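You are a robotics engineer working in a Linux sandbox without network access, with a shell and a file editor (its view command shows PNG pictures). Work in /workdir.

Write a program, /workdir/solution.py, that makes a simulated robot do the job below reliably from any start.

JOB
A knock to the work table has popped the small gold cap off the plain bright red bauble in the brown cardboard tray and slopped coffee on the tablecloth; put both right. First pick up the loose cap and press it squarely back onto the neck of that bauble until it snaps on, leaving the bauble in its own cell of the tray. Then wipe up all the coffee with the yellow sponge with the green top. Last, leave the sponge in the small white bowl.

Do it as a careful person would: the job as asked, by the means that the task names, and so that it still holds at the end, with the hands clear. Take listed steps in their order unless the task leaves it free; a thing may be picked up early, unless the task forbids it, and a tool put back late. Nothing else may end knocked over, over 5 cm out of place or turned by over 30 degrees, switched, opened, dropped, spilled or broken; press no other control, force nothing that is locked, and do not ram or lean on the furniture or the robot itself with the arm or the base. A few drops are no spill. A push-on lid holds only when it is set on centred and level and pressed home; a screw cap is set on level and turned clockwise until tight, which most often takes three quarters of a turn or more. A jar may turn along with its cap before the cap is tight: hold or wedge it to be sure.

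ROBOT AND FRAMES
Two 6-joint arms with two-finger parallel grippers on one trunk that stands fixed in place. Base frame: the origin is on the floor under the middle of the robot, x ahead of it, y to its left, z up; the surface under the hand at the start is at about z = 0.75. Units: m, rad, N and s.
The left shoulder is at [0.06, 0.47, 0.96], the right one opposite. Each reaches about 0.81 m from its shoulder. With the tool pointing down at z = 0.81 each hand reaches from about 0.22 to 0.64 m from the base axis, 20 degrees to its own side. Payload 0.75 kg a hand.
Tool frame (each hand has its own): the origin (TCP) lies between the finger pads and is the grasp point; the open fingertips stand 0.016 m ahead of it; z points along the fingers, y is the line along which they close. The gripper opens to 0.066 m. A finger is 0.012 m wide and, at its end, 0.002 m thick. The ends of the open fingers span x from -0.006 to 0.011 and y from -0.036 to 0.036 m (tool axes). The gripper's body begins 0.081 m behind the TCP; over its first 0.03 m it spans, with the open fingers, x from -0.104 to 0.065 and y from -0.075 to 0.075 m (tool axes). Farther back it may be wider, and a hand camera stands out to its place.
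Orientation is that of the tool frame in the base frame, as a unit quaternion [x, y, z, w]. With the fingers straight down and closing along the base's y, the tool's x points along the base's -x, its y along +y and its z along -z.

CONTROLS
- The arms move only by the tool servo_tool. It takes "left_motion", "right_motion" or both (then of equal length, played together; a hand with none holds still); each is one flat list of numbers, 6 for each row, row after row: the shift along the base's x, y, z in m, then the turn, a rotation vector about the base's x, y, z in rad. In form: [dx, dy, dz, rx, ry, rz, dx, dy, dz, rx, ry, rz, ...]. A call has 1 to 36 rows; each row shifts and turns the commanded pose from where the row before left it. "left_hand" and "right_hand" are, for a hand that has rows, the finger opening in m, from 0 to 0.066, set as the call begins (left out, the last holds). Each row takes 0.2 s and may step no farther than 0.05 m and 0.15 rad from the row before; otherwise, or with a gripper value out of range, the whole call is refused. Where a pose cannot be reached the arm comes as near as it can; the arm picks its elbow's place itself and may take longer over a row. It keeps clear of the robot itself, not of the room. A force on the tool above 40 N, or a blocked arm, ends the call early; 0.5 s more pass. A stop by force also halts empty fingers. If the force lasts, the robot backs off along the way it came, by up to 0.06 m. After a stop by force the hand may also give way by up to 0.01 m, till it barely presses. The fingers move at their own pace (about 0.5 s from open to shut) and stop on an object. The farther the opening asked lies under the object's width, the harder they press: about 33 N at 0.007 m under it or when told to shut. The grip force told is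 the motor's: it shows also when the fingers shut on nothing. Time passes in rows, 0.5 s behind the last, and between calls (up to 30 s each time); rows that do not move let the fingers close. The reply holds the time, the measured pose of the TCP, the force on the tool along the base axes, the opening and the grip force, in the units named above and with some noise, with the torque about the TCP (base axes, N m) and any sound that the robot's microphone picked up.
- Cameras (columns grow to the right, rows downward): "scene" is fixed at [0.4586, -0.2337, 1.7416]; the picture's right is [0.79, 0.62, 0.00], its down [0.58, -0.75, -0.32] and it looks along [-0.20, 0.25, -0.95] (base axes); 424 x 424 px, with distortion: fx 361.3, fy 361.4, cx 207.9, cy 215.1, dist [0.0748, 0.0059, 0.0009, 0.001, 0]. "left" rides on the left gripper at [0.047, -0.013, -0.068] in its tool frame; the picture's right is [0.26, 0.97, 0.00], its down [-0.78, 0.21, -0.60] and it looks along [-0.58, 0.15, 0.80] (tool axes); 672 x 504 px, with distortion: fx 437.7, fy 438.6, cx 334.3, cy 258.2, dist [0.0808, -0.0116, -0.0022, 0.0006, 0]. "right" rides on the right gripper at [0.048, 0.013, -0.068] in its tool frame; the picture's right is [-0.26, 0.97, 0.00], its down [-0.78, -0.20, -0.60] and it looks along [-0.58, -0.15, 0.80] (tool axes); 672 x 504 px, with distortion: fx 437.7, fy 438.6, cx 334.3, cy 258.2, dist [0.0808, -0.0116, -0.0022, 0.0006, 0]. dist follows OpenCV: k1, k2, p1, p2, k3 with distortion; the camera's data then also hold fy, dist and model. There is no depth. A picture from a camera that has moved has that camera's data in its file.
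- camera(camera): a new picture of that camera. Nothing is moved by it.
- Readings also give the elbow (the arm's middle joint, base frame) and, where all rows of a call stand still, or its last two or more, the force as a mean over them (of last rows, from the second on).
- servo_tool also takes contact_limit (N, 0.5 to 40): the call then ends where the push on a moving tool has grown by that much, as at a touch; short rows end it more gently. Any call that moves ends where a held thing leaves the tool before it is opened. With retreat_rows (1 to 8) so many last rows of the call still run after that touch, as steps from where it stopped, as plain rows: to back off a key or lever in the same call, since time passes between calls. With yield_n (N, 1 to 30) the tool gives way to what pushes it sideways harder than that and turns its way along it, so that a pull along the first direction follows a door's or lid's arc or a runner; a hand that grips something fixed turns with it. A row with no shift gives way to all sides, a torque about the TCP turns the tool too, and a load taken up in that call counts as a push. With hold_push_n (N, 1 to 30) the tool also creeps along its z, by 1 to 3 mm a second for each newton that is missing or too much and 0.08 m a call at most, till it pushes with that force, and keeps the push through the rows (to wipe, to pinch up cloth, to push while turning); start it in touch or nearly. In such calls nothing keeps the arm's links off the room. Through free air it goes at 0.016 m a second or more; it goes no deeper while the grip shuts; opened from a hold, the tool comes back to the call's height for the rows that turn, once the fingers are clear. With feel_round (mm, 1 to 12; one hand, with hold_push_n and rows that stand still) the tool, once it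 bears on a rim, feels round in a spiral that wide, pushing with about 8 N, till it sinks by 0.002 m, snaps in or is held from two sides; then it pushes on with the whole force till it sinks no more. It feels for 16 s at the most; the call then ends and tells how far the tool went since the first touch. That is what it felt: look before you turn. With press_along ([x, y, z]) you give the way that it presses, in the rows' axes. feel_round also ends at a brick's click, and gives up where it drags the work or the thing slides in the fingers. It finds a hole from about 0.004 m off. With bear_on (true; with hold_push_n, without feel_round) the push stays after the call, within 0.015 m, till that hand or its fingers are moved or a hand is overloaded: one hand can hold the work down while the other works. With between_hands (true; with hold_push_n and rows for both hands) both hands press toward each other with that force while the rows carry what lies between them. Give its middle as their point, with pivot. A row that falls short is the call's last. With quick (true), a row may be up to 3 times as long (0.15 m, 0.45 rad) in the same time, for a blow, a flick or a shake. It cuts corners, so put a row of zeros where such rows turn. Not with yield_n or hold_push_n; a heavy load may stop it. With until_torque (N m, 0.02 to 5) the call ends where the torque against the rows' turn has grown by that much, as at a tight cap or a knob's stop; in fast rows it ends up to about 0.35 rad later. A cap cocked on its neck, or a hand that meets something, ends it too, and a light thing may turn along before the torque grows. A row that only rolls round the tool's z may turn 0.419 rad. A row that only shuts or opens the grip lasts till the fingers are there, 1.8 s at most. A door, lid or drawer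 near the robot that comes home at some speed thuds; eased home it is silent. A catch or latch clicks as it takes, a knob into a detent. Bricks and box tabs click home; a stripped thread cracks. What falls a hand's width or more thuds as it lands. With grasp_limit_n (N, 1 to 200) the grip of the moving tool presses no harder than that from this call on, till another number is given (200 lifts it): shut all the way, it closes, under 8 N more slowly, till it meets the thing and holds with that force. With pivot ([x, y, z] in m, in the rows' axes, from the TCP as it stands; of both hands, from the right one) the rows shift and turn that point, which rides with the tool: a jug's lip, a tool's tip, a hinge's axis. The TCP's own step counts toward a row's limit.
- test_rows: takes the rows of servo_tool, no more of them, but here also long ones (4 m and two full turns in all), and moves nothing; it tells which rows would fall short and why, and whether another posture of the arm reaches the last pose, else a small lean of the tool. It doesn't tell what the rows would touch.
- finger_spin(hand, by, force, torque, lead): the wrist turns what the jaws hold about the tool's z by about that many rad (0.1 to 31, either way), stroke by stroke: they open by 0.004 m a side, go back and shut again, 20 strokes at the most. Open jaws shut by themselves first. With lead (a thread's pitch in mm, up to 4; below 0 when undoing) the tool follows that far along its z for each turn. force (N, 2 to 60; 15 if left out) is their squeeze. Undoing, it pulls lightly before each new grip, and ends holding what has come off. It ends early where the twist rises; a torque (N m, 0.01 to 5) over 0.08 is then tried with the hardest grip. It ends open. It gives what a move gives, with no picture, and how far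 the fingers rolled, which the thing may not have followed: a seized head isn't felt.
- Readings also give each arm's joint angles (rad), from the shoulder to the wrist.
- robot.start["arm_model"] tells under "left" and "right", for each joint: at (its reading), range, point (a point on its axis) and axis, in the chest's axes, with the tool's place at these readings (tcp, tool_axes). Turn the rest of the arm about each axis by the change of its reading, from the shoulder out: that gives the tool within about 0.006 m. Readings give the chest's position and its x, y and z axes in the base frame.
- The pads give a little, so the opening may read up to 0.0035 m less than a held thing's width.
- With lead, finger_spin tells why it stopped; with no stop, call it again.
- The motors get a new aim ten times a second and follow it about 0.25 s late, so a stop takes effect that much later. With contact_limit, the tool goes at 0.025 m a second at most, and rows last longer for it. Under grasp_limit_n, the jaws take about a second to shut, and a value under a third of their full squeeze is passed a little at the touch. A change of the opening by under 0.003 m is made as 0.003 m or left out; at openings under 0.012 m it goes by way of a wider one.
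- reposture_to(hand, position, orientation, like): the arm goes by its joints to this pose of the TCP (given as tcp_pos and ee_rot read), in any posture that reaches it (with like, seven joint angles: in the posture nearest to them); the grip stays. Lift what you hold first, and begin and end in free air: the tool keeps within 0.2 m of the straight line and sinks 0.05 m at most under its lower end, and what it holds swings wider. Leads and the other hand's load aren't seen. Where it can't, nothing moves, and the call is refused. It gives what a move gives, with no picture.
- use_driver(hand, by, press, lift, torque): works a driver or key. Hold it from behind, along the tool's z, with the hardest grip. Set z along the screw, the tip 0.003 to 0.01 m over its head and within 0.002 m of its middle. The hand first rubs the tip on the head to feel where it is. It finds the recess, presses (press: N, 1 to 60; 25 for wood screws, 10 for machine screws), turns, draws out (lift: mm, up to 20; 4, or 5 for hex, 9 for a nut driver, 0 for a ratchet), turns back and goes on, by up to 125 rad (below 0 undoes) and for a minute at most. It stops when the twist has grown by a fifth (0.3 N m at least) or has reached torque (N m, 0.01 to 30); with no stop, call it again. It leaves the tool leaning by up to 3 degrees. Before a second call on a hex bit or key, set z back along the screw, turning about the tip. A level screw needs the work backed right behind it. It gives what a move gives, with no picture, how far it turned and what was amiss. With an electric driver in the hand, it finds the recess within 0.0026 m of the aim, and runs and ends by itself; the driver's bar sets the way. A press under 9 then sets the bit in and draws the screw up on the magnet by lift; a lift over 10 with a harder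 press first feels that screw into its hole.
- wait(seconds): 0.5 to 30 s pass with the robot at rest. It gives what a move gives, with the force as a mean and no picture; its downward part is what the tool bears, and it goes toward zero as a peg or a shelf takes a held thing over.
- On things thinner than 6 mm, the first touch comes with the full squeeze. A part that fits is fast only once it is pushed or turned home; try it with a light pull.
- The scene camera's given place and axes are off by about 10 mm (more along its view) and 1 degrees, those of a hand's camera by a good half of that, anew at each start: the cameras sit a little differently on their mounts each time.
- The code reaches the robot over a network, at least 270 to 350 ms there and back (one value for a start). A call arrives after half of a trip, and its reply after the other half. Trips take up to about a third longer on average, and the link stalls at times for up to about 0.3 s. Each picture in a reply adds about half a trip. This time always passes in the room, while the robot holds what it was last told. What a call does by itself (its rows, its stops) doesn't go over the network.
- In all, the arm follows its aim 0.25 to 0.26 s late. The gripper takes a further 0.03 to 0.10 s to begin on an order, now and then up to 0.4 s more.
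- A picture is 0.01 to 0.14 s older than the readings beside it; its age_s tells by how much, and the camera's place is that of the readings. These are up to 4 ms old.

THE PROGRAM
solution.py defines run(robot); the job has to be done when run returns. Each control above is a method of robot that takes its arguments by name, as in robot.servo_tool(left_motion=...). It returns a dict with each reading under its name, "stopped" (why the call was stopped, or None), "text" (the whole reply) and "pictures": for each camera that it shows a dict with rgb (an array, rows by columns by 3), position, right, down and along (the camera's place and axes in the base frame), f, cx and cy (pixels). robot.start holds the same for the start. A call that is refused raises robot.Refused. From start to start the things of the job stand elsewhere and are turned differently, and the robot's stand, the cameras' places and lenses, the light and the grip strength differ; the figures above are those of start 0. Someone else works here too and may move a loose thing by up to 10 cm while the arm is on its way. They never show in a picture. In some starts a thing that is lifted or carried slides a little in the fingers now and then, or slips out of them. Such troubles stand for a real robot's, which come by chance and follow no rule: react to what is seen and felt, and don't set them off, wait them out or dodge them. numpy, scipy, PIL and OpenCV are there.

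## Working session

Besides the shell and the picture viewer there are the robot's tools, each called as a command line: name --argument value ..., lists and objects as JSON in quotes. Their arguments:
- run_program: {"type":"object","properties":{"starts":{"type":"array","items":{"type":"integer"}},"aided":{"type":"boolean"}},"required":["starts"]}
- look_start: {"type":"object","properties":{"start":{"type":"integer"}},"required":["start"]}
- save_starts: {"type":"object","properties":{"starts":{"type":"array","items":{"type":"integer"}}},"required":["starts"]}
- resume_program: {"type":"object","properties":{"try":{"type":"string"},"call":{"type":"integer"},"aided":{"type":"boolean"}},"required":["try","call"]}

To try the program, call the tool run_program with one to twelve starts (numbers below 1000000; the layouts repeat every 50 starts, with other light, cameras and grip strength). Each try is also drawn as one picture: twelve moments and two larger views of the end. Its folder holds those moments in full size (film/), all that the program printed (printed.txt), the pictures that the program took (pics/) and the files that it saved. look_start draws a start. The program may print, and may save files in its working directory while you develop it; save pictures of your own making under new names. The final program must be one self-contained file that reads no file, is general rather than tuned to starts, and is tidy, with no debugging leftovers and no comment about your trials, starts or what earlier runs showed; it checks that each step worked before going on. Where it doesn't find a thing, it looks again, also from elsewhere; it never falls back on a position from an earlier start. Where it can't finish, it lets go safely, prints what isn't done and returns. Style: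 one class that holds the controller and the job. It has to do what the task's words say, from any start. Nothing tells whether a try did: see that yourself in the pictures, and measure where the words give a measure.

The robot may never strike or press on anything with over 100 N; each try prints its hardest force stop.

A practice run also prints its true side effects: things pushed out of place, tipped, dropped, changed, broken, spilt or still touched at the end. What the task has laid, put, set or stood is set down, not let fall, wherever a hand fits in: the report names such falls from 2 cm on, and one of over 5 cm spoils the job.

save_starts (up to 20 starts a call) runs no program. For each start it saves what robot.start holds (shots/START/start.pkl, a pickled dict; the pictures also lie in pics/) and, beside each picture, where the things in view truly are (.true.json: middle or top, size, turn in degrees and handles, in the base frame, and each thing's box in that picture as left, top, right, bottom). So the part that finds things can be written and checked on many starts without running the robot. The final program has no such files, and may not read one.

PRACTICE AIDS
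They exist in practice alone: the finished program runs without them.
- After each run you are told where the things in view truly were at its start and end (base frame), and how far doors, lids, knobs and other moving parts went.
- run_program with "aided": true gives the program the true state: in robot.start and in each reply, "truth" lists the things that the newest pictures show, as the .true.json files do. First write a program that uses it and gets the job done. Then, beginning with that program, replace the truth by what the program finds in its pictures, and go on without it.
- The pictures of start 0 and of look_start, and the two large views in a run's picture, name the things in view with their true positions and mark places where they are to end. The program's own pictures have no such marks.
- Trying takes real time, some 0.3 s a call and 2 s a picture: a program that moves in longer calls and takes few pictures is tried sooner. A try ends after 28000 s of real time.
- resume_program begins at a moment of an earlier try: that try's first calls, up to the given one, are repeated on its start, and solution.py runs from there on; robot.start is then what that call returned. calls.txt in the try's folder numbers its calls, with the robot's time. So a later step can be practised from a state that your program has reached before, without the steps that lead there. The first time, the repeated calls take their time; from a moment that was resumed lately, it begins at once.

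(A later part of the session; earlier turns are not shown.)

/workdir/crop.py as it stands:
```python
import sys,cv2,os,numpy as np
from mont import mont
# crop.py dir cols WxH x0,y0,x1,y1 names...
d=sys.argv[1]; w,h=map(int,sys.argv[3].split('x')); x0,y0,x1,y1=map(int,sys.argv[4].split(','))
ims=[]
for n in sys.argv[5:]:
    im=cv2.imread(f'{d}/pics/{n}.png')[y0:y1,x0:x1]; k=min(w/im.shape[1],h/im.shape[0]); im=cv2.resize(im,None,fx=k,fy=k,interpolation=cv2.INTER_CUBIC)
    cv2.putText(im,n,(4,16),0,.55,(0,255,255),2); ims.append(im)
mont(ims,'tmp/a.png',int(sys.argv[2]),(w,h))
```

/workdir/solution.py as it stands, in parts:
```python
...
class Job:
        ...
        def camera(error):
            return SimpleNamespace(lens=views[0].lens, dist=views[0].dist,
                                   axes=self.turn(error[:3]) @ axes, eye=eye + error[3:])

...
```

View /workdir/tmp/a.png

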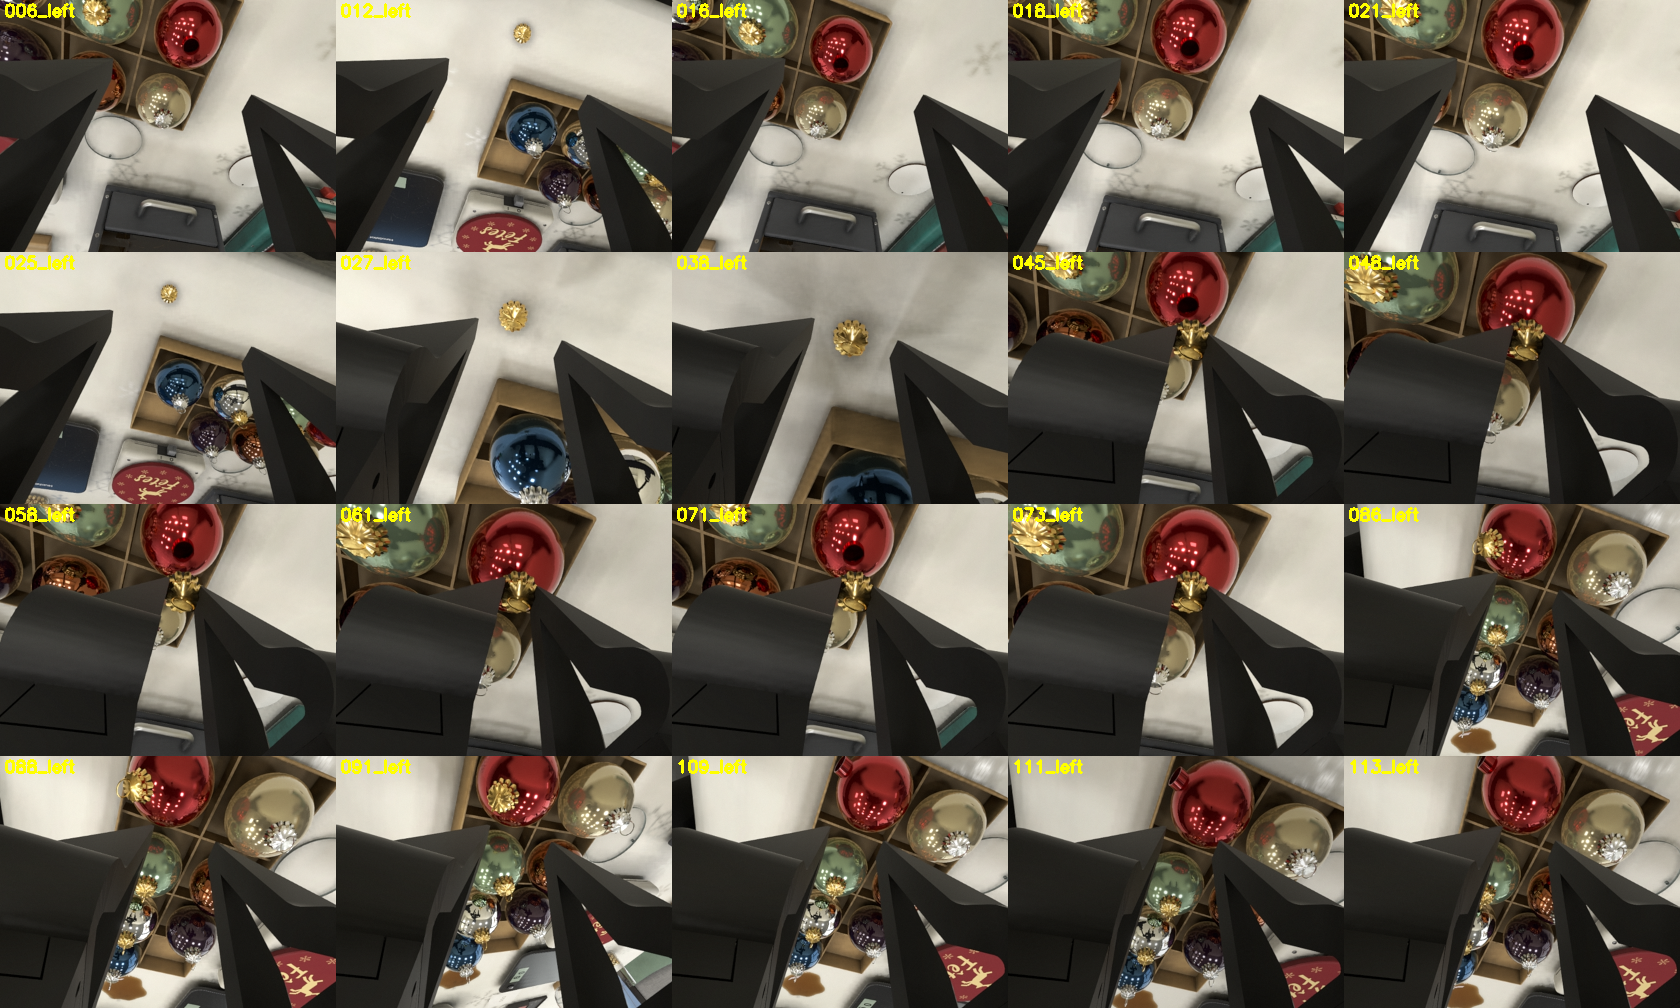

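```bash
cd /workdir; cat devbase.py; echo -----; cat devlean.py; echo -----; cat devlean_a.py; echo ----; cat devlean_b.py; echo ----; cat devlean_c.py; echo; echo ----; cat devall.py; echo ----; cat devx.py
```

```text
import pickle
np.set_printoptions(linewidth=200,suppress=True,precision=1)
class Dev(Job):
    def __init__(s,robot):
        s.views=[]; s.file=open('log.txt','w')
        for h in ('left','right'):
            if h not in robot.start.setdefault('pictures',{}): robot.start['pictures'][h]=robot.camera(camera=h)['pictures'][h]
        super().__init__(robot)
    def say(s,*a): print('t%.0f'%s.now['time_s'],*a,file=s.file,flush=True)
    def sound(s):
        return ' '.join(l for l in s.now['text'].split('\n') if not l.startswith(('left_','right_','chest','time_s','stops so far')) and 'joints allow' not in l)
    def send(s,hand,aims,**k):
        r=super().send(hand,aims,**k)
        s.say('   .',hand[0],s.pose(hand)[0]*1e3,'F',np.array(s.now[hand+'_force']),'w %.1f g %.0f'%(s.opening(hand)*1e3,s.now[hand+'_grip_force']),'q',np.round(np.array(s.now[hand+'_joint angles'])[JOINTS]*57.3).astype(int),s.sound(),s.now['stopped'] or '')
        if s.sound(): s.say('!!',s.sound()[:150])
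        return r
    def look(s,c):
        r=s.robot.camera(camera=c); s.last_truth=r.get('truth'); v=s.placed(r['pictures'][c],c); v.truth=s.last_truth; s.views.append((c,s.now['time_s'],v))
        T=s.last_truth or []
        near=[(t['name'][:8],t['centre'],t.get('tilt'),t.get('yaw')) for t in T if t['name']=='sponge' or 'cap' in t['name'] and t['centre'][2]<.8 or 'baub' in t['name'] and s.ball is not None and np.linalg.norm(np.array(t['centre'])-s.ball)<.055]
        s.say('  look',len(s.views)-1,c,near[:3] if c!='scene' else ''); return v
    def dump(s):
        for c,t,v in s.views: v.__dict__.pop('hidden',None)
        pickle.dump(s.views,open('views.pkl','wb'))
def brief(x):
    if isinstance(x,np.ndarray): return str(x*1e3) if x.size<4 else '.'
    if isinstance(x,(float,np.floating)): return '%.4g'%x
    if isinstance(x,(list,tuple)): return '('+' '.join(map(brief,x[:4]))+')'
    if isinstance(x,SimpleNamespace): return 'view' if hasattr(x,'rgb') else '{'+' '.join(k+'='+brief(v) for k,v in vars(x).items() if k in('centre','score','share','axis','way','doubt','length','width','up','tilt','cost'))+'}'
    return getattr(x,'__name__',str(x))
def traced(name,before=False):
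    f=getattr(Job,name)
    def g(s,*a,**k):
        if before: s.say('>',name,brief(a))
        r=f(s,*a,**k)
        if not before or r is not None: s.say(name,brief(r))
        return r
    g.__name__=name; setattr(Dev,name,g)
for n in 'spot_cap spot_bauble spot_sponge spot_coffee spot_bowl find_vertical find_neck find_held sits_as_before cap_on_neck cap_on_cloth dents straddle spot_stains find_rim scene_shift has_sponge find_sponge rim_beneath clings cap_pose'.split():
    if hasattr(Job,n): traced(n)
for n in 'take_cap right_cap right_bare_neck set_upright set_down set_cap_on press_from_above press locate take_sponge wipe put_sponge carry_to_bowl tuck_in nudge bowl_is_filled leave_sponge'.split():
    if hasattr(Job,n): traced(n,True)
def _touch(s,held,mouth,deep):
    r=Job.touch_neck(s,held,mouth,deep); off=s.point('left',held)[0]-mouth
    s.say('TOUCH',r>deep,'off',off*1e3,'aim',(mouth-s.ball)*1e3,'held',held*1e3,'F',np.array(s.now['left_force'])); return r
Dev.touch_neck=_touch
def _put(s,hand,*a):
    send=s.send
    def spy(h,aims,**k):
        r=send(h,aims,**k); T=[]
        for c in (h,'scene'):
            s.look(c); T+=s.last_truth or []
        D={t['name'][-6:]:(np.array(t['centre'])*1e3).round().astype(int).tolist() for t in T if 'bowl' in t['name'] or t['name']=='sponge'}
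        s.say('PUT tip',s.pose(h)[0]*1e3,D); return r
    s.say('> put_sponge',s.bowl.centre*1e3)
    if 'truth' in s.robot.start: s.send=spy
    Job.put_sponge(s,hand,*a); s.__dict__.pop('send',None)
Dev.put_sponge=_put
-----
import traceback
def run(robot):
    robot.start.update({k:v for k,v in robot.wait(seconds=2).items() if k!='pictures'}); robot.start['pictures']={}
    J=Dev(robot)
    try: drive(J,robot)
    except Exception as e: J.say('CRASH',traceback.format_exc()); print('CRASH',repr(e))
    finally: J.dump()
def truth(J,tag):
    J.look('left'); print(tag,J.snapped,[(t['name'][-3:],t['centre'],t['tilt']) for t in J.last_truth if 'baub' in t['name'] and np.linalg.norm(np.array(t['centre'][:2])-J.ball[:2])<.04])
def prepare(J,ball):
    J.ball=np.array(ball); h='left'
    J.move(h,J.pose(h)[0]+.03*UP); J.grip(h,OPEN); J.survey(); J.come_over_ball(None)
    J.grip(h,.04); v=J.look(h); J.learn_mount(h,v); J.come_over_ball(None); J.grip(h,.03)
-----
def drive(J,robot):
    prepare(J,[.331,.281,.784])
    for i in range(4):
        axis=J.cap_on_neck(); truth(J,'axis %s'%(None if axis is None else np.round(np.degrees(np.arccos(axis[2])))))
        if axis is None or J.snapped: break
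        J.press_from_above(axis)
----
def drive(J,robot):
    prepare(J,[.331,.281,.784]); hand='left'
    for i in range(3):
        axis=J.cap_on_neck(); truth(J,'axis %s'%(None if axis is None else np.round(np.degrees(np.arccos(axis[2])))))
        if axis is None or J.snapped: break
        if i: J.press_from_above(axis); continue
        axis=J.unit(axis+[-.04,0,0])
        axes=J.along(axis); hold=J.ball+NECK_RISE*axis
        J.move(hand,hold-0.02*axes[:,2],axes,left_hand=0.026); J.settle(hand,hold,axes,0.0015)
        J.grip(hand,0,15); truth(J,' gripped')
        tip,axes=J.pose(hand)
        turns=J.turn(np.outer(np.linspace(0.1,1,10),J.turn_of(J.swing(axis,UP))))
        J.follow(hand,[(J.ball+t@(tip-J.ball)-0.001*UP,t@axes) for t in turns]); truth(J,' turned')
        J.press(hand,NOWHERE); truth(J,' relaxed')
        J.grip(hand,0,3); truth(J,' eased %.1f %.1f'%(J.opening(hand)*1e3,J.now['left_grip_force']))
        J.grip(hand,J.opening(hand)+.003); truth(J,' ajar')
        J.grip(hand,0.026); truth(J,' open')
----
def drive(J,robot):
    J.move('left',J.pose('left')[0]+.03*UP); J.cap_bauble(); truth(J,'end')

----
import traceback
def run(robot):
    J=Dev(robot)
    try: drive(J,robot)
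    except Exception as e: J.say('CRASH',traceback.format_exc()); print('CRASH',repr(e))
    finally: J.dump()
----
def drive(J,robot): J.run()
```

```bash
cd /workdir; cat src/15_arm.py
```

```text
    # ------------------------------------------------------------- the arms

    def reading(self, hand):
        return (np.array(self.now[hand + "_tcp_pos"], float),
                Rotation.from_quat(self.now[hand + "_ee_rot"]).as_matrix())

    def pose(self, hand):
        """The fingertips' middle and the tool's axes, with the lean that the camera has shown."""
        position, axes = self.reading(hand)
        axes = self.arms[hand].fix @ axes
        return position + axes @ TIP, axes

    def opening(self, hand):
        return self.now[hand + "_grip_width"]

    def forward(self, arm, angles):
        rotation, shift, hinges, points = np.eye(3), np.zeros(3), [], []
        for hinge, point, angle in zip(arm.hinges, arm.points, angles - arm.zero):
            hinge, point = rotation @ hinge, rotation @ point + shift
            step = self.turn(hinge * angle)
            rotation, shift = step @ rotation, step @ (shift - point) + point
            hinges.append(hinge)
            points.append(point)
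        position = rotation @ arm.tcp + shift
        jacobian = np.vstack([np.cross(hinges, position - np.array(points)).T, np.array(hinges).T])
        return position, rotation @ arm.tool, jacobian

    def inverse(self, arm, position, axes, angles):
        for _ in range(12):
            here, facing, jacobian = self.forward(arm, angles)
            error = np.r_[position - here, self.turn_of(axes @ facing.T)]
            if np.abs(error).max() < 1e-6:
                break
            step = np.linalg.solve(jacobian.T @ jacobian + 1e-6 * np.eye(6), jacobian.T @ error)
            angles = angles + np.clip(step, -0.3, 0.3)
        return angles

    def joints(self, hand):
        coarse = np.array(self.now[hand + "_joint angles"], float)[JOINTS]
        return self.inverse(self.arms[hand], *self.reading(hand), coarse)

    def send(self, hand, aims, **options):
        """Play a list of commanded poses; False if the robot ended the call early."""
        arm = self.arms[hand]
        rows = []
        for position, axes in aims:
            step = np.r_[position - arm.aim[0], self.turn_of(axes @ arm.aim[1].T)]
            parts = 1 + int(max(np.linalg.norm(step[:3]) / 0.049, np.linalg.norm(step[3:]) / 0.148))
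            rows += [step / parts] * parts
            arm.aim = (position, axes)
        for first in range(0, len(rows), 36):
            motion = [float(value) for value in np.ravel(rows[first:first + 36])]
            self.now.update(self.robot.servo_tool(**{hand + "_motion": motion}, **options))
            self.snapped |= "snap" in self.now["text"].partition("heard:")[2]
            if self.now["stopped"]:
                self.lose_aim(hand)
                return False
        return True

    def lose_aim(self, hand):
        """After a stop the commanded pose is known only to lie near the tool, so the offsets are learnt anew."""
        arm = self.arms[hand]
        arm.aim, arm.lag[:, 0] = self.reading(hand), 0
        arm.doubt[:, 0, 0] += 0.012 ** 2

    def steer(self, hand, path, learn=True, rest=True, **options):
        """Lead the joints along a path, each command ahead of its joint by that joint's friction."""
        arm = self.arms[hand]
        first = before = self.joints(hand)
        lead, aims = np.zeros(6), []
        for angles in path:
            lead, before = np.clip(lead + (angles - before) / 0.0007, -1, 1), angles
            aims.append(self.forward(arm, angles + arm.lag[:, 0] + lead * arm.lag[:, 1])[:2])
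        if rest:
            aims += [aims[-1]] * 3 + [self.forward(arm, path[-1] + arm.lag[:, 0])[:2]]
        if not self.send(hand, aims, **options):
            return False
        travel = np.abs(path[-1] - first).max()
        arm.doubt += np.diag([0.0002 + 0.03 * travel, 0.0001 + 0.002 * travel]) ** 2
        for joint, miss in enumerate(path[-1] - self.joints(hand)):
            if learn and rest and abs(lead[joint]) > 0.9 and abs(miss) < 0.1:
                sense, doubt = np.array([1.0, lead[joint]]), arm.doubt[joint]
                gain = doubt @ sense / (sense @ doubt @ sense + (0.0018 + 0.01 * travel) ** 2)
                arm.lag[joint] += gain * miss
                doubt -= np.outer(gain, sense @ doubt)
        arm.lag = np.c_[np.clip(arm.lag[:, 0], -0.08, 0.08), np.clip(arm.lag[:, 1], 0.3 * PLAY, 1.8 * PLAY)]
        return True

    def follow(self, hand, poses, **options):
        """Lead the fingertips through poses, as near to them as the elbow stays bent."""
        arm, path = self.arms[hand], [self.joints(hand)]
        for tip, axes in poses:
            position, facing = tip - axes @ TIP, arm.fix.T @ axes
            wrist = position - WRIST * facing[:, 2] - arm.points[1]
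            position -= self.unit(wrist) * max(np.linalg.norm(wrist) - STRETCH, 0)
            path.append(self.inverse(arm, position, facing, path[-1]))
        return self.steer(hand, path[1:], **options)

    def line(self, start, goal, step):
        """Poses along a straight way that begins and ends gently."""
        shift, turn = goal[0] - start[0], self.turn_of(goal[1] @ start[1].T)
        count = 2 + int(max(np.linalg.norm(shift) / step, np.linalg.norm(turn) / 0.09))
        shares = (1 - np.cos(np.pi * np.arange(1, count + 1) / count)) / 2
        return [(start[0] + share * shift, self.turn(share * turn) @ start[1]) for share in shares]

    def move(self, hand, tip, axes=None, step=0.025, **options):
        start = self.pose(hand)
        goal = (np.array(tip, float), start[1] if axes is None else axes)
        return self.follow(hand, self.line(start, goal, step), **options)

    def settle(self, hand, tip, axes, tolerance, tries=5, **options):
        """Move again and again till the fingertips rest near enough to a place."""
        for _ in range(tries):
            if not self.move(hand, tip, axes, **options):
                return False
            if np.linalg.norm(self.pose(hand)[0] - tip) < tolerance:
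                break
        return True

    def travel(self, hand, tip, axes=DOWNWARD, **options):
        """Go up, across above everything on the table, and down; a load that only shifts doesn't end the way."""
        goal = (np.array(tip, float), axes)
        for _ in range(4):
            stops = [self.pose(hand), goal]
            if np.linalg.norm((goal[0] - stops[0][0])[:2]) > 0.02:
                stops[1:1] = [(np.r_[place[:2], TRAVEL_Z], facing) for place, facing in stops if place[2] < TRAVEL_Z]
            poses = [pose for leg in zip(stops, stops[1:]) for pose in self.line(*leg, 0.025)]
            if self.follow(hand, poses, **options):
                return
            if "left the tool" not in self.now["stopped"]:
                break
        raise RuntimeError("the arm was stopped on its way")

    def point(self, hand, offset):
        """The place of a point that rides with the fingertips, and how each joint moves it."""
        arm = self.arms[hand]
        position, axes, jacobian = self.forward(arm, self.joints(hand))
        lever = arm.fix @ axes @ (TIP + offset)
        return position + lever, jacobian[:3] + np.cross(jacobian[3:].T, lever).T

    def dip(self, hand, offset, height, learn=False, **options):
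        """Raise or lower a point by the shoulder alone, so that friction holds the other joints still."""
        angles = self.joints(hand)
        place, jacobian = self.point(hand, offset)
        change = np.eye(6)[1] * (height - place[2]) / jacobian[2, 1]
        return self.steer(hand, [angles + share * change for share in (0.25, 0.5, 0.75, 1)], learn=learn, **options)

    def touch(self, hand, offset, height):
        """Lower a point till it bears with a few newtons on what lies at that height."""
        lever = self.point(hand, offset)[1][2, 1]
        self.dip(hand, offset, height - np.clip(6.0 * lever ** 2 / STIFFNESS[1], 0.004, 0.006), rest=False)

    def press(self, hand, force):
        """Push against a force: each joint is asked for as much more as its share of that force bends it."""
        arm = self.arms[hand]
        bend = -force @ self.point(hand, NOWHERE)[1] / STIFFNESS
        bend[1] += arm.lag[1, 1] if force.any() else 0
        goal = self.forward(arm, self.joints(hand) + arm.lag[:, 0] + bend)[:2]
        return self.send(hand, self.line(arm.aim, goal, 1.0))

    def outreach(self, hand, place):
        """The level way from the shoulder to a place."""
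        return (place - self.arms[hand].points[1]) * [1, 1, 0]

    def within(self, hand, place, reach):
        way = self.outreach(hand, place)
        return place - self.unit(way) * max(np.linalg.norm(way) - reach, 0)

    def grip(self, hand, opening, force=None):
        options = {hand + "_hand": float(opening)}
        if force:
            options["grasp_limit_n"] = force
        self.send(hand, [self.arms[hand].aim] * (7 if force else 3), **options)
        return self.opening(hand)

    def let_go(self, hand, opening=OPEN):
        self.grip(hand, opening)
        self.arms[hand].laden = False

    def look(self, camera):
        return self.placed(self.robot.camera(camera=camera)["pictures"][camera], camera)

    def placed(self, picture, camera):
        """A picture with the best known place of its camera."""
        view = self.as_view(picture)
        if camera in self.arms:
            axes, eye = self.arms[camera].given_mount
            view.read_tool = view.axes @ axes.T
            view.tcp = view.eye - view.read_tool @ eye
            view.opening = self.opening(camera)
            self.relocate(view, camera)
        return view

    def relocate(self, view, hand):
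        arm = self.arms[hand]
        view.tool = arm.fix @ view.read_tool
        view.axes = view.tool @ arm.mount[0]
        view.eye = view.tcp + view.tool @ arm.mount[1]
```

```bash
cd /workdir; cat > probe_truth.py <<'E'
import numpy as np
def run(robot):
    s=robot.start
    print('t',s.get('time_s'),'tcp',s.get('left_tcp_pos'),'F',s.get('left_force'),'w',s.get('left_grip_width'),[l for l in s.get('text','').split('\n') if 'heard' in l])
    for c in ('left','scene'):
        T=robot.camera(camera=c).get('truth') or []
        print(c,[(t['name'][-4:],t['centre'],t.get('tilt'),t.get('yaw')) for t in T if 'baub' in t['name'] and np.hypot(t['centre'][0]-.374,t['centre'][1]-.328)<.05])
E
cp probe_truth.py solution.py
```

```text
(no output)
```

resume_program --try "099_start397" --call 59 --aided true

```text
start 397: the program ran to its end; ended at 129 s after 2 calls; force stops 0; side effects: plain bauble/cap is still touched; sponge was laid on the spill, not wiped over it; picture: runs/100_start397/film.png
truly, at the start (base frame, m): plain bauble middle [0.374, 0.328, 0.786], turned -90.0 degrees; sponge middle [0.384, -0.337, 0.766]; weighing bowl middle [0.393, -0.198, 0.774], turned 140.0 degrees; bauble cap middle [0.374, 0.184, 0.823], turned -90.0 degrees; bauble cap middle [0.374, 0.112, 0.823], turned -90.0 degrees; bauble cap middle [0.374, 0.256, 0.823], turned -90.0 degrees; bauble cap middle [0.446, 0.184, 0.823], turned -90.0 degrees; plain bauble middle [0.374, 0.184, 0.786], turned -90.0 degrees; plain bauble middle [0.374, 0.112, 0.786], turned -90.0 degrees; bauble cap middle [0.446, 0.256, 0.823], turned -90.0 degrees; plain bauble middle [0.374, 0.256, 0.786], turned -90.0 degrees; plain bauble middle [0.446, 0.184,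 0.786], turned -90.0 degrees; bauble cap middle [0.29, 0.07, 0.759], turned -90.0 degrees; plain bauble middle [0.446, 0.256, 0.786], turned -90.0 degrees; bauble tray middle [0.41, 0.22, 0.764], turned -90.0 degrees; bauble cap middle [0.446, 0.328, 0.823], turned -90.0 degrees
truly, at the end (base frame, m): plain bauble middle [0.381, 0.329, 0.786], turned -100.0 degrees; sponge middle [0.384, -0.337, 0.766]; weighing bowl middle [0.393, -0.198, 0.774], turned 140.0 degrees; bauble cap middle [0.371, 0.328, 0.823], turned -94.0 degrees; bauble cap middle [0.446, 0.328, 0.823], turned -90.0 degrees; bauble cap middle [0.374, 0.256, 0.823], turned -90.0 degrees; plain bauble middle [0.446, 0.328, 0.786], turned -90.0 degrees; plain bauble middle [0.374, 0.256, 0.786], turned -90.0 degrees; bauble cap middle [0.446, 0.256, 0.823], turned -90.0 degrees; plain bauble middle [0.446, 0.256, 0.786], turned -90.0 degrees; bauble tray middle [0.41, 0.22, 0.764], turned -90.0 degrees; bauble cap middle [0.374, 0.184, 0.823], turned -90.0 degrees; plain bauble middle [0.374, 0.184, 0.786], turned -90.0 degrees; bauble cap middle [0.446, 0.184, 0.823], turned -90.0 degrees; plain bauble middle [0.446, 0.184, 0.786], turned -90.0 degrees; clear acrylic blank middle [0.545, 0.285, 0.751], turned -90.0 degrees
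truly, parts that move: kitchen scale tare button slides from 0 (shut) to 2 (open) mm: -0 at the start, -0 to -0 on the way, -0 at the end; engraver switch slides from 0 (shut) to 14 (open) mm: 0 at the start, 0 to 0 on the way, 0 at the end; turntable switch slides from 0 (shut) to 14 (open) mm: 0 at the start, 0 to 0 on the way, 0 at the end
t 127.6 tcp [0.3757, 0.3279, 0.8347] F [-8.7, 3.1, 8.0] w 0.0148 []
left [('uble', [0.381, 0.329, 0.786], 15, -100.0), (' cap', [0.371, 0.328, 0.823], 11, -94.0)]
scene [('uble', [0.381, 0.329, 0.786], 15, -100.0), (' cap', [0.371, 0.328, 0.823], 11, -94.0)]
```

resume_program --try "099_start397" --call 62 --aided true

```text
start 397: the program ran to its end; ended at 133 s after 2 calls; force stops 0; side effects: plain bauble/cap is still touched; sponge was laid on the spill, not wiped over it; picture: runs/101_start397/film.png
truly, at the start (base frame, m): plain bauble middle [0.374, 0.328, 0.786], turned -90.0 degrees; sponge middle [0.384, -0.337, 0.766]; weighing bowl middle [0.393, -0.198, 0.774], turned 140.0 degrees; bauble cap middle [0.374, 0.184, 0.823], turned -90.0 degrees; bauble cap middle [0.374, 0.112, 0.823], turned -90.0 degrees; bauble cap middle [0.374, 0.256, 0.823], turned -90.0 degrees; bauble cap middle [0.446, 0.184, 0.823], turned -90.0 degrees; plain bauble middle [0.374, 0.184, 0.786], turned -90.0 degrees; plain bauble middle [0.374, 0.112, 0.786], turned -90.0 degrees; bauble cap middle [0.446, 0.256, 0.823], turned -90.0 degrees; plain bauble middle [0.374, 0.256, 0.786], turned -90.0 degrees; plain bauble middle [0.446, 0.184, 0.786], turned -90.0 degrees; bauble cap middle [0.29, 0.07, 0.759], turned -90.0 degrees; plain bauble middle [0.446, 0.256, 0.786], turned -90.0 degrees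; bauble tray middle [0.41, 0.22, 0.764], turned -90.0 degrees; bauble cap middle [0.446, 0.328, 0.823], turned -90.0 degrees
truly, at the end (base frame, m): plain bauble middle [0.381, 0.329, 0.786], turned -100.0 degrees; sponge middle [0.384, -0.337, 0.766]; weighing bowl middle [0.393, -0.198, 0.774], turned 140.0 degrees; bauble cap middle [0.372, 0.328, 0.823], turned -94.0 degrees; bauble cap middle [0.446, 0.328, 0.823], turned -90.0 degrees; bauble cap middle [0.374, 0.256, 0.823], turned -90.0 degrees; plain bauble middle [0.446, 0.328, 0.786], turned -90.0 degrees; plain bauble middle [0.374, 0.256, 0.786], turned -90.0 degrees; bauble cap middle [0.446, 0.256, 0.823], turned -90.0 degrees; plain bauble middle [0.446, 0.256, 0.786], turned -90.0 degrees; bauble tray middle [0.41, 0.22, 0.764], turned -90.0 degrees; bauble cap middle [0.374, 0.184, 0.823], turned -90.0 degrees; plain bauble middle [0.374, 0.184, 0.786], turned -90.0 degrees; bauble cap middle [0.446, 0.184, 0.823], turned -90.0 degrees; plain bauble middle [0.446, 0.184, 0.786], turned -90.0 degrees; clear acrylic blank middle [0.545, 0.285, 0.751], turned -90.0 degrees
t 131.8 tcp [0.3752, 0.3279, 0.8305] F [-6.2, 2.4, 1.3] w 0.0144 []
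left [('uble', [0.381, 0.329, 0.786], 15, -100.0), (' cap', [0.371, 0.328, 0.823], 13, -94.0)]
scene [('uble', [0.381, 0.329, 0.786], 15, -100.0), (' cap', [0.372, 0.328, 0.823], 13, -94.0)]
```

resume_program --try "099_start397" --call 69 --aided true

```text
start 397: the program ran to its end; ended at 150 s after 2 calls; force stops 0; side effects: plain bauble tipped; plain bauble/cap tipped; plain bauble was pushed out of place; sponge was laid on the spill, not wiped over it; picture: runs/102_start397/film.png
truly, at the start (base frame, m): plain bauble middle [0.374, 0.328, 0.786], turned -90.0 degrees; sponge middle [0.384, -0.337, 0.766]; weighing bowl middle [0.393, -0.198, 0.774], turned 140.0 degrees; bauble cap middle [0.374, 0.184, 0.823], turned -90.0 degrees; bauble cap middle [0.374, 0.112, 0.823], turned -90.0 degrees; bauble cap middle [0.374, 0.256, 0.823], turned -90.0 degrees; bauble cap middle [0.446, 0.184, 0.823], turned -90.0 degrees; plain bauble middle [0.374, 0.184, 0.786], turned -90.0 degrees; plain bauble middle [0.374, 0.112, 0.786], turned -90.0 degrees; bauble cap middle [0.446, 0.256, 0.823], turned -90.0 degrees; plain bauble middle [0.374, 0.256, 0.786], turned -90.0 degrees; plain bauble middle [0.446, 0.184, 0.786], turned -90.0 degrees; bauble cap middle [0.29, 0.07, 0.759], turned -90.0 degrees; plain bauble middle [0.446, 0.256, 0.786], turned -90.0 degrees; bauble tray middle [0.41, 0.22, 0.764], turned -90.0 degrees; bauble cap middle [0.446, 0.328, 0.823], turned -90.0 degrees
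truly, at the end (base frame, m): plain bauble middle [0.368, 0.327, 0.786], turned -97.0 degrees; sponge middle [0.384, -0.337, 0.766]; weighing bowl middle [0.393, -0.198, 0.774], turned 140.0 degrees; bauble cap middle [0.345, 0.324, 0.816], turned -88.0 degrees; bauble cap middle [0.374, 0.256, 0.823], turned -90.0 degrees; plain bauble middle [0.374, 0.256, 0.786], turned -90.0 degrees; bauble cap middle [0.446, 0.328, 0.823], turned -90.0 degrees; bauble cap middle [0.446, 0.256, 0.823], turned -90.0 degrees; plain bauble middle [0.446, 0.328, 0.786], turned -90.0 degrees; bauble cap middle [0.374, 0.184, 0.823], turned -90.0 degrees; plain bauble middle [0.446, 0.256, 0.786], turned -90.0 degrees; plain bauble middle [0.374, 0.184, 0.786], turned -90.0 degrees; bauble tray middle [0.41, 0.22, 0.764], turned -90.0 degrees; bauble cap middle [0.446, 0.184, 0.823], turned -90.0 degrees; plain bauble middle [0.446, 0.184, 0.786], turned -90.0 degrees; bauble cap middle [0.374, 0.112, 0.823], turned -90.0 degrees
t 149.2 tcp [0.3369, 0.3214, 0.8724] F [-1.5, 1.5, -5.6] w 0.0296 []
left [('uble', [0.368, 0.327, 0.786], 38, -97.0), (' cap', [0.345, 0.324, 0.816], 38, -88.0)]
scene [('uble', [0.368, 0.327, 0.786], 38, -97.0), (' cap', [0.345, 0.324, 0.816], 38, -88.0)]
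```

resume_program --try "099_start397" --call 79 --aided true

```text
start 397: the program ran to its end; ended at 172 s after 2 calls; force stops 0; side effects: plain bauble tipped; plain bauble was pushed out of place; plain bauble/cap is still touched; sponge was laid on the spill, not wiped over it; picture: runs/103_start397/film.png
truly, at the start (base frame, m): plain bauble middle [0.374, 0.328, 0.786], turned -90.0 degrees; sponge middle [0.384, -0.337, 0.766]; weighing bowl middle [0.393, -0.198, 0.774], turned 140.0 degrees; bauble cap middle [0.374, 0.184, 0.823], turned -90.0 degrees; bauble cap middle [0.374, 0.112, 0.823], turned -90.0 degrees; bauble cap middle [0.374, 0.256, 0.823], turned -90.0 degrees; bauble cap middle [0.446, 0.184, 0.823], turned -90.0 degrees; plain bauble middle [0.374, 0.184, 0.786], turned -90.0 degrees; plain bauble middle [0.374, 0.112, 0.786], turned -90.0 degrees; bauble cap middle [0.446, 0.256, 0.823], turned -90.0 degrees; plain bauble middle [0.374, 0.256, 0.786], turned -90.0 degrees; plain bauble middle [0.446, 0.184, 0.786], turned -90.0 degrees; bauble cap middle [0.29, 0.07, 0.759], turned -90.0 degrees; plain bauble middle [0.446, 0.256, 0.786], turned -90.0 degrees; bauble tray middle [0.41, 0.22, 0.764], turned -90.0 degrees; bauble cap middle [0.446, 0.328, 0.823], turned -90.0 degrees
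truly, at the end (base frame, m): plain bauble middle [0.394, 0.333, 0.785], turned -114.0 degrees; sponge middle [0.384, -0.337, 0.766]; weighing bowl middle [0.393, -0.198, 0.774], turned 140.0 degrees; bauble cap middle [0.369, 0.34, 0.813], turned -89.0 degrees; bauble cap middle [0.383, 0.256, 0.823], turned -93.0 degrees; plain bauble middle [0.384, 0.256, 0.786], turned -93.0 degrees; plain bauble middle [0.459, 0.325, 0.786], turned -93.0 degrees; plain bauble middle [0.456, 0.253, 0.786], turned -93.0 degrees; bauble tray middle [0.419, 0.219, 0.764], turned -93.0 degrees; bauble cap middle [0.38, 0.184, 0.823], turned -93.0 degrees; plain bauble middle [0.381, 0.184, 0.786], turned -93.0 degrees; bauble cap middle [0.452, 0.182, 0.823], turned -93.0 degrees; plain bauble middle [0.453, 0.181, 0.786], turned -93.0 degrees; clear acrylic blank middle [0.545, 0.285, 0.751], turned -90.0 degrees; bauble cap middle [0.378, 0.112, 0.823], turned -93.0 degrees; plain bauble middle [0.378, 0.112, 0.786], turned -93.0 degrees
t 171.1 tcp [0.3745, 0.3368, 0.8303] F [-9.2, 3.4, 0.1] w 0.0008 []
left [('uble', [0.394, 0.333, 0.785], 68, -114.0), (' cap', [0.369, 0.34, 0.812], 21, -89.0)]
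scene [('uble', [0.394, 0.333, 0.785], 68, -114.0), (' cap', [0.369, 0.34, 0.813], 21, -89.0)]
```

```bash
cd /workdir; python3 crop.py runs/099_start397 4 400x300 0,0,672,504 163_scene 165_right 167_right 171_right 176_right 179_scene 181_scene 183_right 185_right 187_right 191_right 193_right 197_right 199_scene 203_right 204_right; cat src/50_sponge.py
```

```text
    # ----------------------------------------------- the coffee and the sponge

    def wipe_up(self):
        """Wipe till the scene camera shows no stain; the bowl is measured first, while the hand can still see."""
        hand = "right"
        self.free_hand("left")
        coffee = self.locate(hand, self.spot_coffee, "coffee", back=0.025)[1]
        fix, view = self.arms[hand].fix, self.survey()
        shift = self.scene_shift(self.spot_coffee(view), coffee.centre)
        home = [bowl.centre + shift for bowl in self.spot_bowl(view)]
        self.find_bowl(hand)
        spill, wiped = coffee.points, False
        for _ in range(9):
            view = self.survey()
            self.follow_bowl(view)
            if self.gaps(self.bowl.centre, spill) < BOWL_LEEWAY:
                self.set_bowl_aside(hand, spill, home[0] if home else self.bowl.centre)
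                continue
            spill = np.vstack([spill] + [patch.points + shift for patch in self.spot_coffee(view)
                                         if self.gaps(patch.centre + shift, spill) < 0.01])
            stains = [stain.points + shift for stain in self.spot_stains(view, spill - shift)]
            if wiped and not stains:
                return
            self.take_sponge(hand)
            self.arms[hand].fix = fix
            self.wipe(hand, np.vstack(stains) if wiped else spill, spill, shift)
            wiped = self.has_sponge(hand)
        raise RuntimeError("stains remain")

    def stow_sponge(self):
        hand = "right"
        for _ in range(5):
            if self.bowl is None:
                self.find_bowl(hand)
            self.take_sponge(hand)
            seat = self.carry_to_bowl(hand)
            if seat is None:
                self.bowl = None
            elif self.has_sponge(hand):
                self.put_sponge(hand, *seat)
                if self.tuck_in(hand) and self.bowl_is_filled():
                    return
        raise RuntimeError("it would not stay there")

    def scene_shift(self, patches, place):
        """How far a place that a hand has found lies from where the scene camera shows it."""
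        shifts = [place - patch.centre for patch in patches if np.linalg.norm(place - patch.centre) < 0.07]
        return shifts[0] if shifts else NOWHERE

    def free_hand(self, hand):
        """Set down whatever a hand holds; gives its place, or None."""
        place = None
        if self.arms[hand].laden and self.now[hand + "_grip_force"] > 3:
            place = self.set_down(hand, self.pose(hand)[0])
        self.let_go(hand)
        return place

    def take_sponge(self, hand):
        """Grip the sponge across its width, low down, so that its underside stays flat."""
        arm = self.arms[hand]
        if arm.laden and self.has_sponge(hand):
            return
        guess = self.free_hand(hand)
        for _ in range(5):
            view, patch = self.locate(hand, self.spot_sponge, "sponge", guess)
            guess, self.is_top, self.sponge_handled = patch.centre, patch.colour, True
            sponge = self.find_sponge(view, patch)
            if self.lies_level(sponge) and self.straddle(hand, sponge):
                place = self.pose(hand)[0]
                self.grip(hand, SQUEEZE, 200)
                self.grip(hand, SQUEEZE)
                arm.laden = True
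                self.move(hand, place + 0.04 * UP, step=0.012)
                if self.has_sponge(hand):
                    table = self.table
                    near = np.linalg.norm(table.points - place, axis=-1) < 0.1
                    table.cloth |= self.widened(table, self.is_top(table.red, table.green, table.blue) & near, 0.012)
                    return
                self.move(hand, place + 0.008 * UP, step=0.012)
                self.leave_sponge(hand, sponge.centre[2])
        raise RuntimeError("the sponge could not be picked up")

    def leave_sponge(self, hand, height):
        """Open and rise above the sponge's top; if it comes along on a finger, strip it off with the other one."""
        place, axes = self.pose(hand)
        top = np.r_[place[:2], height]
        for attempt in range(8):
            self.let_go(hand)
            self.move(hand, top + 0.024 * UP, axes, 0.006, learn=False)
            if not self.clings(self.look(hand), top):
                return
            self.move(hand, top + 0.005 * UP, axes, 0.006, learn=False)
            self.grip(hand, 0.042)
            self.move(hand, top - (0.004 + 0.002 * attempt) * UP, axes, 0.006, learn=False)
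        raise RuntimeError("the sponge clings to the fingers")

    def clings(self, view, top):
        """Whether the sponge shows at an open fingertip, and not just far below it."""
        tips = view.tcp + (TIP + np.outer([-1, 1], [0, OPEN / 2 - 0.0015, 0]) - [0, 0, 0.002]) @ view.tool.T
        if self.sample(self.is_sponge(*self.colours(view, 2)) * 1.0, self.pixels(view, tips)).max() < 0.5:
            return False
        sponge = self.find_sponge(view, SimpleNamespace(centre=top, way=-view.tool[:, 0]))
        return sponge is None or np.min((tips - sponge.centre) @ sponge.up) < 0.01

    def across_sponge(self, sponge, ahead):
        """The tool's axes for fingers that point at the sponge's top and close across its width."""
        return self.swing(UP, sponge.up) @ self.facing(sponge.way * np.sign(sponge.way @ ahead))

    def straddle(self, hand, sponge):
        """Ease the open fingers down the sponge's sides; it barely fits, so a finger that dents it starts again."""
        axes = self.across_sponge(sponge, self.outreach(hand, sponge.centre))
        self.settle(hand, sponge.centre + 0.04 * sponge.up, axes, 0.003, 3)
        aside = 0.0
        for _ in range(6):
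            for rise in (0.012, 0.004):
                sponge = self.find_sponge(self.look(hand), sponge)
                if not self.lies_level(sponge):
                    return False
                axes = self.across_sponge(sponge, -axes[:, 0])
                middle = sponge.centre + aside * axes[:, 1]
                for _ in range(6):
                    self.move(hand, middle + rise * sponge.up, axes)
                    if abs((self.pose(hand)[0] - middle) @ axes[:, 1]) < 0.1 * rise:
                        break
            for depth, step in ((0.008, 0.003), (SPONGE[2] - SPONGE_HOLD, 0.005)):
                self.move(hand, middle - depth * sponge.up, axes, step, learn=False)
                dented = self.dents(self.look(hand), middle) > 0.0007
                if dented.any():
                    break
            else:
                return True
            aside += 0.0005 * (dented @ [-1, 1])
            self.leave_sponge(hand, middle[2])
        return False

    def has_sponge(self, hand):
        """Whether the top, and no side, shows before and behind the fingers, as when it is held flat."""
        view = self.look(hand)
        colours, hidden = self.colours(view, 2), self.finger_mask(view)

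        def share(mask, xs, ys):
            points = [(TIP[0] + x, y, TIP[2] + SPONGE_HOLD - SPONGE[2]) for x in xs for y in ys]
            return self.sample(mask * 1.0, self.pixels(view, view.tcp + np.array(points) @ view.tool.T)).mean()

        top, between = self.is_top(*colours), np.linspace(-0.02, 0.02, 21)
        ends = [share(top, end * np.array([0.012, 0.02, 0.028]), (-0.01, 0, 0.01)) for end in (-1, 1)]
        sides = share(self.is_sponge(*colours) & ~top & ~hidden, between, between)
        return min(ends) > 0.7 and sides < 0.02

    @staticmethod
    def gaps(places, points):
        """The level distance from each place to the nearest of some points."""
        return cKDTree(np.reshape(points, (-1, 3))[:, :2]).query(places[..., :2])[0]

    @staticmethod
    def filled_in(stops, step):
        """The straight ways from stop to stop, as places that lie at most a step apart."""
        return np.vstack([np.linspace(start, goal, 2 + int(np.linalg.norm(goal - start) / step))[1:]
                          for start, goal in zip(stops, stops[1:])])

    def strokes(self, hand, wet, spill, shift):
        """The way to face and a round of places, so that the sponge covers what is wet and touches nothing."""
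        table = self.table
        places = table.points + shift
        bare = binary_closing(table.cloth | (self.gaps(places, spill) < 0.016), np.ones((5, 5)))
        free = np.uint8(~self.widened(table, ~bare | (self.gaps(places, self.bowl.centre) < BOWL_RADIUS), 0.007))
        within_reach = np.linalg.norm(self.outreach(hand, places), axis=-1) < REACH
        cells = (np.indices((61, 61, 1)).transpose(1, 2, 3, 0)[:, :, 0] - [30, 30, 0]) * table.step
        middle, plans = wet.mean(0), []
        for angle in np.radians([0, 15, -15, 30, -30, 45, -45, 60, -60, 75, -75, 90]):
            frame = self.turn(angle * UP) @ self.facing(self.outreach(hand, middle)) @ DOWNWARD
            footprint = np.uint8(np.all(np.abs(cells @ frame) <= np.array(SPONGE) / 2, axis=-1))
            allowed = places[(cv2.erode(free, footprint) > 0) & within_reach]
            if not len(allowed):
                continue
            low, high = (wet @ frame).min(0) - [0, 0.004, 0], (wet @ frame).max(0) + [0, 0.004, 0]
            near, far = sorted((min(low[0] + 0.028, high[0]), max(high[0] - 0.028, low[0])))
            corners = [(near, low[1]), (near, high[1]), (far, high[1]), (far, low[1]), (near, low[1])]
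            wanted = self.filled_in(np.c_[corners, [TABLE_Z] * 5] @ frame.T, 0.009)
            misses, nearest = cKDTree(allowed).query(wanted)
            lap = allowed[nearest]
            if np.linalg.norm(lap - np.roll(lap, 1, 0), axis=1).max() < 0.025:
                offsets = np.abs((wet[:, None] - lap) @ frame) - np.array(SPONGE) / 2
                missed = np.maximum(offsets[..., :2].max(2).min(1) + 0.008, 0)
                plans.append((misses.mean() + 3 * missed.max() + 0.003 * abs(angle), frame[:, 0], lap))
        if not plans:
            raise RuntimeError("there is no room to wipe")
        return min(plans, key=lambda plan: plan[0])[1:]

    def wipe(self, hand, wet, spill, shift):
        """Rub round over the wet places, twice one way and twice the other."""
        way, places = self.strokes(hand, wet, spill, shift)
        axes, places = self.facing(way), places + (SPONGE_HOLD - 0.004) * UP
        self.travel(hand, places[0] + 0.03 * UP, axes)
        self.move(hand, places[0] + 0.012 * UP, axes)
        for lap in (places, places, places[::-1], places[::-1]):
            stops = self.filled_in([self.pose(hand)[0], *lap, lap[0]], 0.012)
            if not self.follow(hand, [(stop, axes) for stop in stops], learn=False, rest=False):
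                break
        self.move(hand, self.pose(hand)[0] + 0.04 * UP, step=0.012)

    # ------------------------------------------------------------- the bowl

    def find_bowl(self, hand, guess=None):
        """Measure the bowl from the very posture in which the sponge will be left, for the readings change with it."""
        self.free_hand(hand)
        for _ in range(5):
            guess = self.locate(hand, self.spot_bowl, "bowl", guess, 0.015)[1].centre
            self.bowl = SimpleNamespace(centre=guess, fix=self.arms[hand].fix, measured=True)
            for _ in range(2):
                self.hover_over_bowl(hand)
                rim = self.find_rim(self.look(hand), self.bowl.centre)
                self.bowl.centre = rim.centre
            if rim.score > 1.15:
                break
        self.bowl.shift = self.scene_shift(self.spot_bowl(self.survey()), self.bowl.centre)

    def empty_bowls(self, view):
        """What looks like an empty bowl to the scene camera and is near enough to be the known one, moved or not."""
        return [bowl for bowl in self.spot_bowl(view)
                if self.gaps(bowl.centre + self.bowl.shift, self.bowl.centre) < 0.15]

    def follow_bowl(self, view):
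        """Whether the scene camera shows the empty bowl; if it has been moved, its new place is noted."""
        places = [bowl.centre + self.bowl.shift for bowl in self.empty_bowls(view)]
        if places and self.gaps(self.bowl.centre, places) > 0.008:
            self.bowl.centre, self.bowl.measured = places[0], False
        return bool(places)

    def set_bowl_aside(self, hand, spill, home):
        """Move a bowl that stands in the way of the wiping to a free place, the nearest to where it stood at first."""
        if self.arms[hand].laden or not self.bowl.measured:
            self.find_bowl(hand, self.bowl.centre)
        places = self.table.points + self.bowl.shift
        from_bowl, from_spill = self.gaps(places, self.bowl.centre), self.gaps(places, spill)
        room = self.clearance(self.table, self.table.cloth | (from_bowl < BOWL_RADIUS + 0.025) | (from_spill < 0.03))
        fits = (room > BOWL_RADIUS + 0.018) & (from_spill > BOWL_LEEWAY + 0.015)
        fits &= np.linalg.norm(self.outreach(hand, places), axis=-1) < REACH - 0.03
        if not fits.any():
            raise RuntimeError("there is no room for the bowl")
        self.shift_bowl(hand, places[fits][self.gaps(places[fits], home).argmin()])

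    def shift_bowl(self, hand, goal):
        """Pinch the rim at one side, and carry the bowl just above the cloth."""
        self.arms[hand].fix = self.bowl.fix
        shift = (goal - self.bowl.centre) * [1, 1, 0]
        axes = self.facing(self.outreach(hand, self.bowl.centre + shift / 2))
        hold = self.bowl.centre - (BOWL_RADIUS - 0.003) * axes[:, 1] - 0.010 * UP
        self.travel(hand, hold + 0.05 * UP, axes, **{hand + "_hand": 0.03})
        self.settle(hand, hold + 0.025 * UP, axes, 0.003, 3)
        self.move(hand, hold, axes, 0.008)
        self.grip(hand, 0, 15)
        for stop in (hold + 0.008 * UP, hold + shift + 0.008 * UP, hold + shift):
            self.move(hand, stop, axes, 0.012)
        self.grip(hand, 0.03)
        self.move(hand, hold + shift + 0.04 * UP, axes, 0.012)
        self.find_bowl(hand, self.bowl.centre + shift)

    def hover_over_bowl(self, hand):
        """Bring the fingertips above the place where they lay the sponge on the rim; gives that place."""
        self.arms[hand].fix = self.bowl.fix
        seat = self.bowl.centre + (SPONGE_HOLD + 0.001) * UP
        axes = self.facing(self.outreach(hand, seat))
        self.travel(hand, seat + 0.04 * UP, axes)
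        self.settle(hand, seat + 0.014 * UP, axes, 0.0015, 4)
        return seat, axes

    def carry_to_bowl(self, hand):
        """Bring the sponge over the bowl, wherever that stands by now; None if no camera makes sure of it."""
        for _ in range(2):
            shows = self.follow_bowl(self.survey())
            seat = self.hover_over_bowl(hand)
            if self.rim_beneath(self.look(hand), self.bowl.centre):
                return seat
        return seat if shows and self.bowl.measured else None

    def put_sponge(self, hand, seat, axes):
        """Lay the sponge on the rim, take it anew by the top of one end, and let that end sink into the bowl.

        It is too long to go in level, and the open fingers barely clear it: this way it slides out of them by itself.
        """
        outward = -axes[:, 0]
        self.move(hand, seat, axes, 0.005)
        self.grip(hand, OPEN)
        self.move(hand, seat - 0.024 * outward + 0.011 * UP, axes, 0.004)
        laid = SimpleNamespace(centre=self.bowl.centre + SPONGE[2] * UP, way=outward)
        seen = self.find_sponge(self.look(hand), laid)
        off = (seen.centre - laid.centre) * [1, 1, 0] if self.lies_level(seen) else NOWHERE
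        self.grip(hand, 0.046)
        place = self.pose(hand)[0]
        goal = place + OVERHANG * outward - np.clip(off, -0.012, 0.012)
        self.move(hand, place + 0.008 * UP, axes, 0.005)
        self.settle(hand, goal + 0.008 * UP, axes, 0.002, 3, step=0.008)
        self.move(hand, goal + 0.001 * UP, axes, 0.005)
        self.leave_sponge(hand, laid.centre[2])

    def tuck_in(self, hand):
        """Nudge a sponge that still rests on the rim till one end has sunk; False if it is not on the bowl."""
        for _ in range(5):
            view = self.look_down_at(hand, self.bowl.centre)
            patch = self.sponge_at(view, self.bowl.centre)
            sponge = patch and self.find_sponge(view, patch)
            if patch is None or (self.lies_level(sponge) and sponge.centre[2] < self.bowl.centre[2]):
                return False
            if sponge is None or sponge.up[2] < np.cos(0.5):
                return True
            self.nudge(hand, sponge)
        return not self.lies_level(sponge)

    def nudge(self, hand, sponge):
        """With shut fingers, push a level sponge farther off the middle, or press down the low end of a tilted one."""
        off = (sponge.centre - self.bowl.centre) * [1, 1, 0]
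        way = sponge.way * np.sign(sponge.way @ (off + 0.08 * UP))
        if self.lies_level(sponge):
            end = sponge.centre - (SPONGE[0] / 2 + 0.005) * way - SPONGE[2] / 2 * UP
            start, goal = end - 0.012 * way, end + max(OVERHANG - off @ way, 0.004) * way
            stops = [start + 0.03 * UP, start, goal, start]
        else:
            end = sponge.centre - 0.028 * way
            stops = [end + 0.02 * UP, end, end - 0.015 * UP + 0.004 * way, end]
        axes = self.facing(self.outreach(hand, end))
        self.settle(hand, stops[0], axes, 0.003, 3, **{hand + "_hand": 0.008})
        for stop in stops[1:] + stops[:1]:
            self.move(hand, stop, axes, 0.005)
        self.grip(hand, OPEN)

    def bowl_is_filled(self):
        """Whether the scene camera, too, shows the sponge at the bowl's place, and no empty bowl."""
        view = self.survey()
        return bool(self.sponge_at(view, self.bowl.centre - self.bowl.shift)) and all(
            bowl.score < 0.7 for bowl in self.empty_bowls(view))

    def sponge_at(self, view, rim):
        plan = self.plan(view, rim[2] + 0.012)
        patches = self.patches(plan, self.is_sponge(plan.red, plan.green, plan.blue), 0.0005, 0.004)
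        return next((patch for patch in patches if np.linalg.norm((patch.centre - rim)[:2]) < 0.04), None)

    @staticmethod
    def lies_level(sponge):
        return sponge is not None and sponge.up[2] > np.cos(0.25)
```

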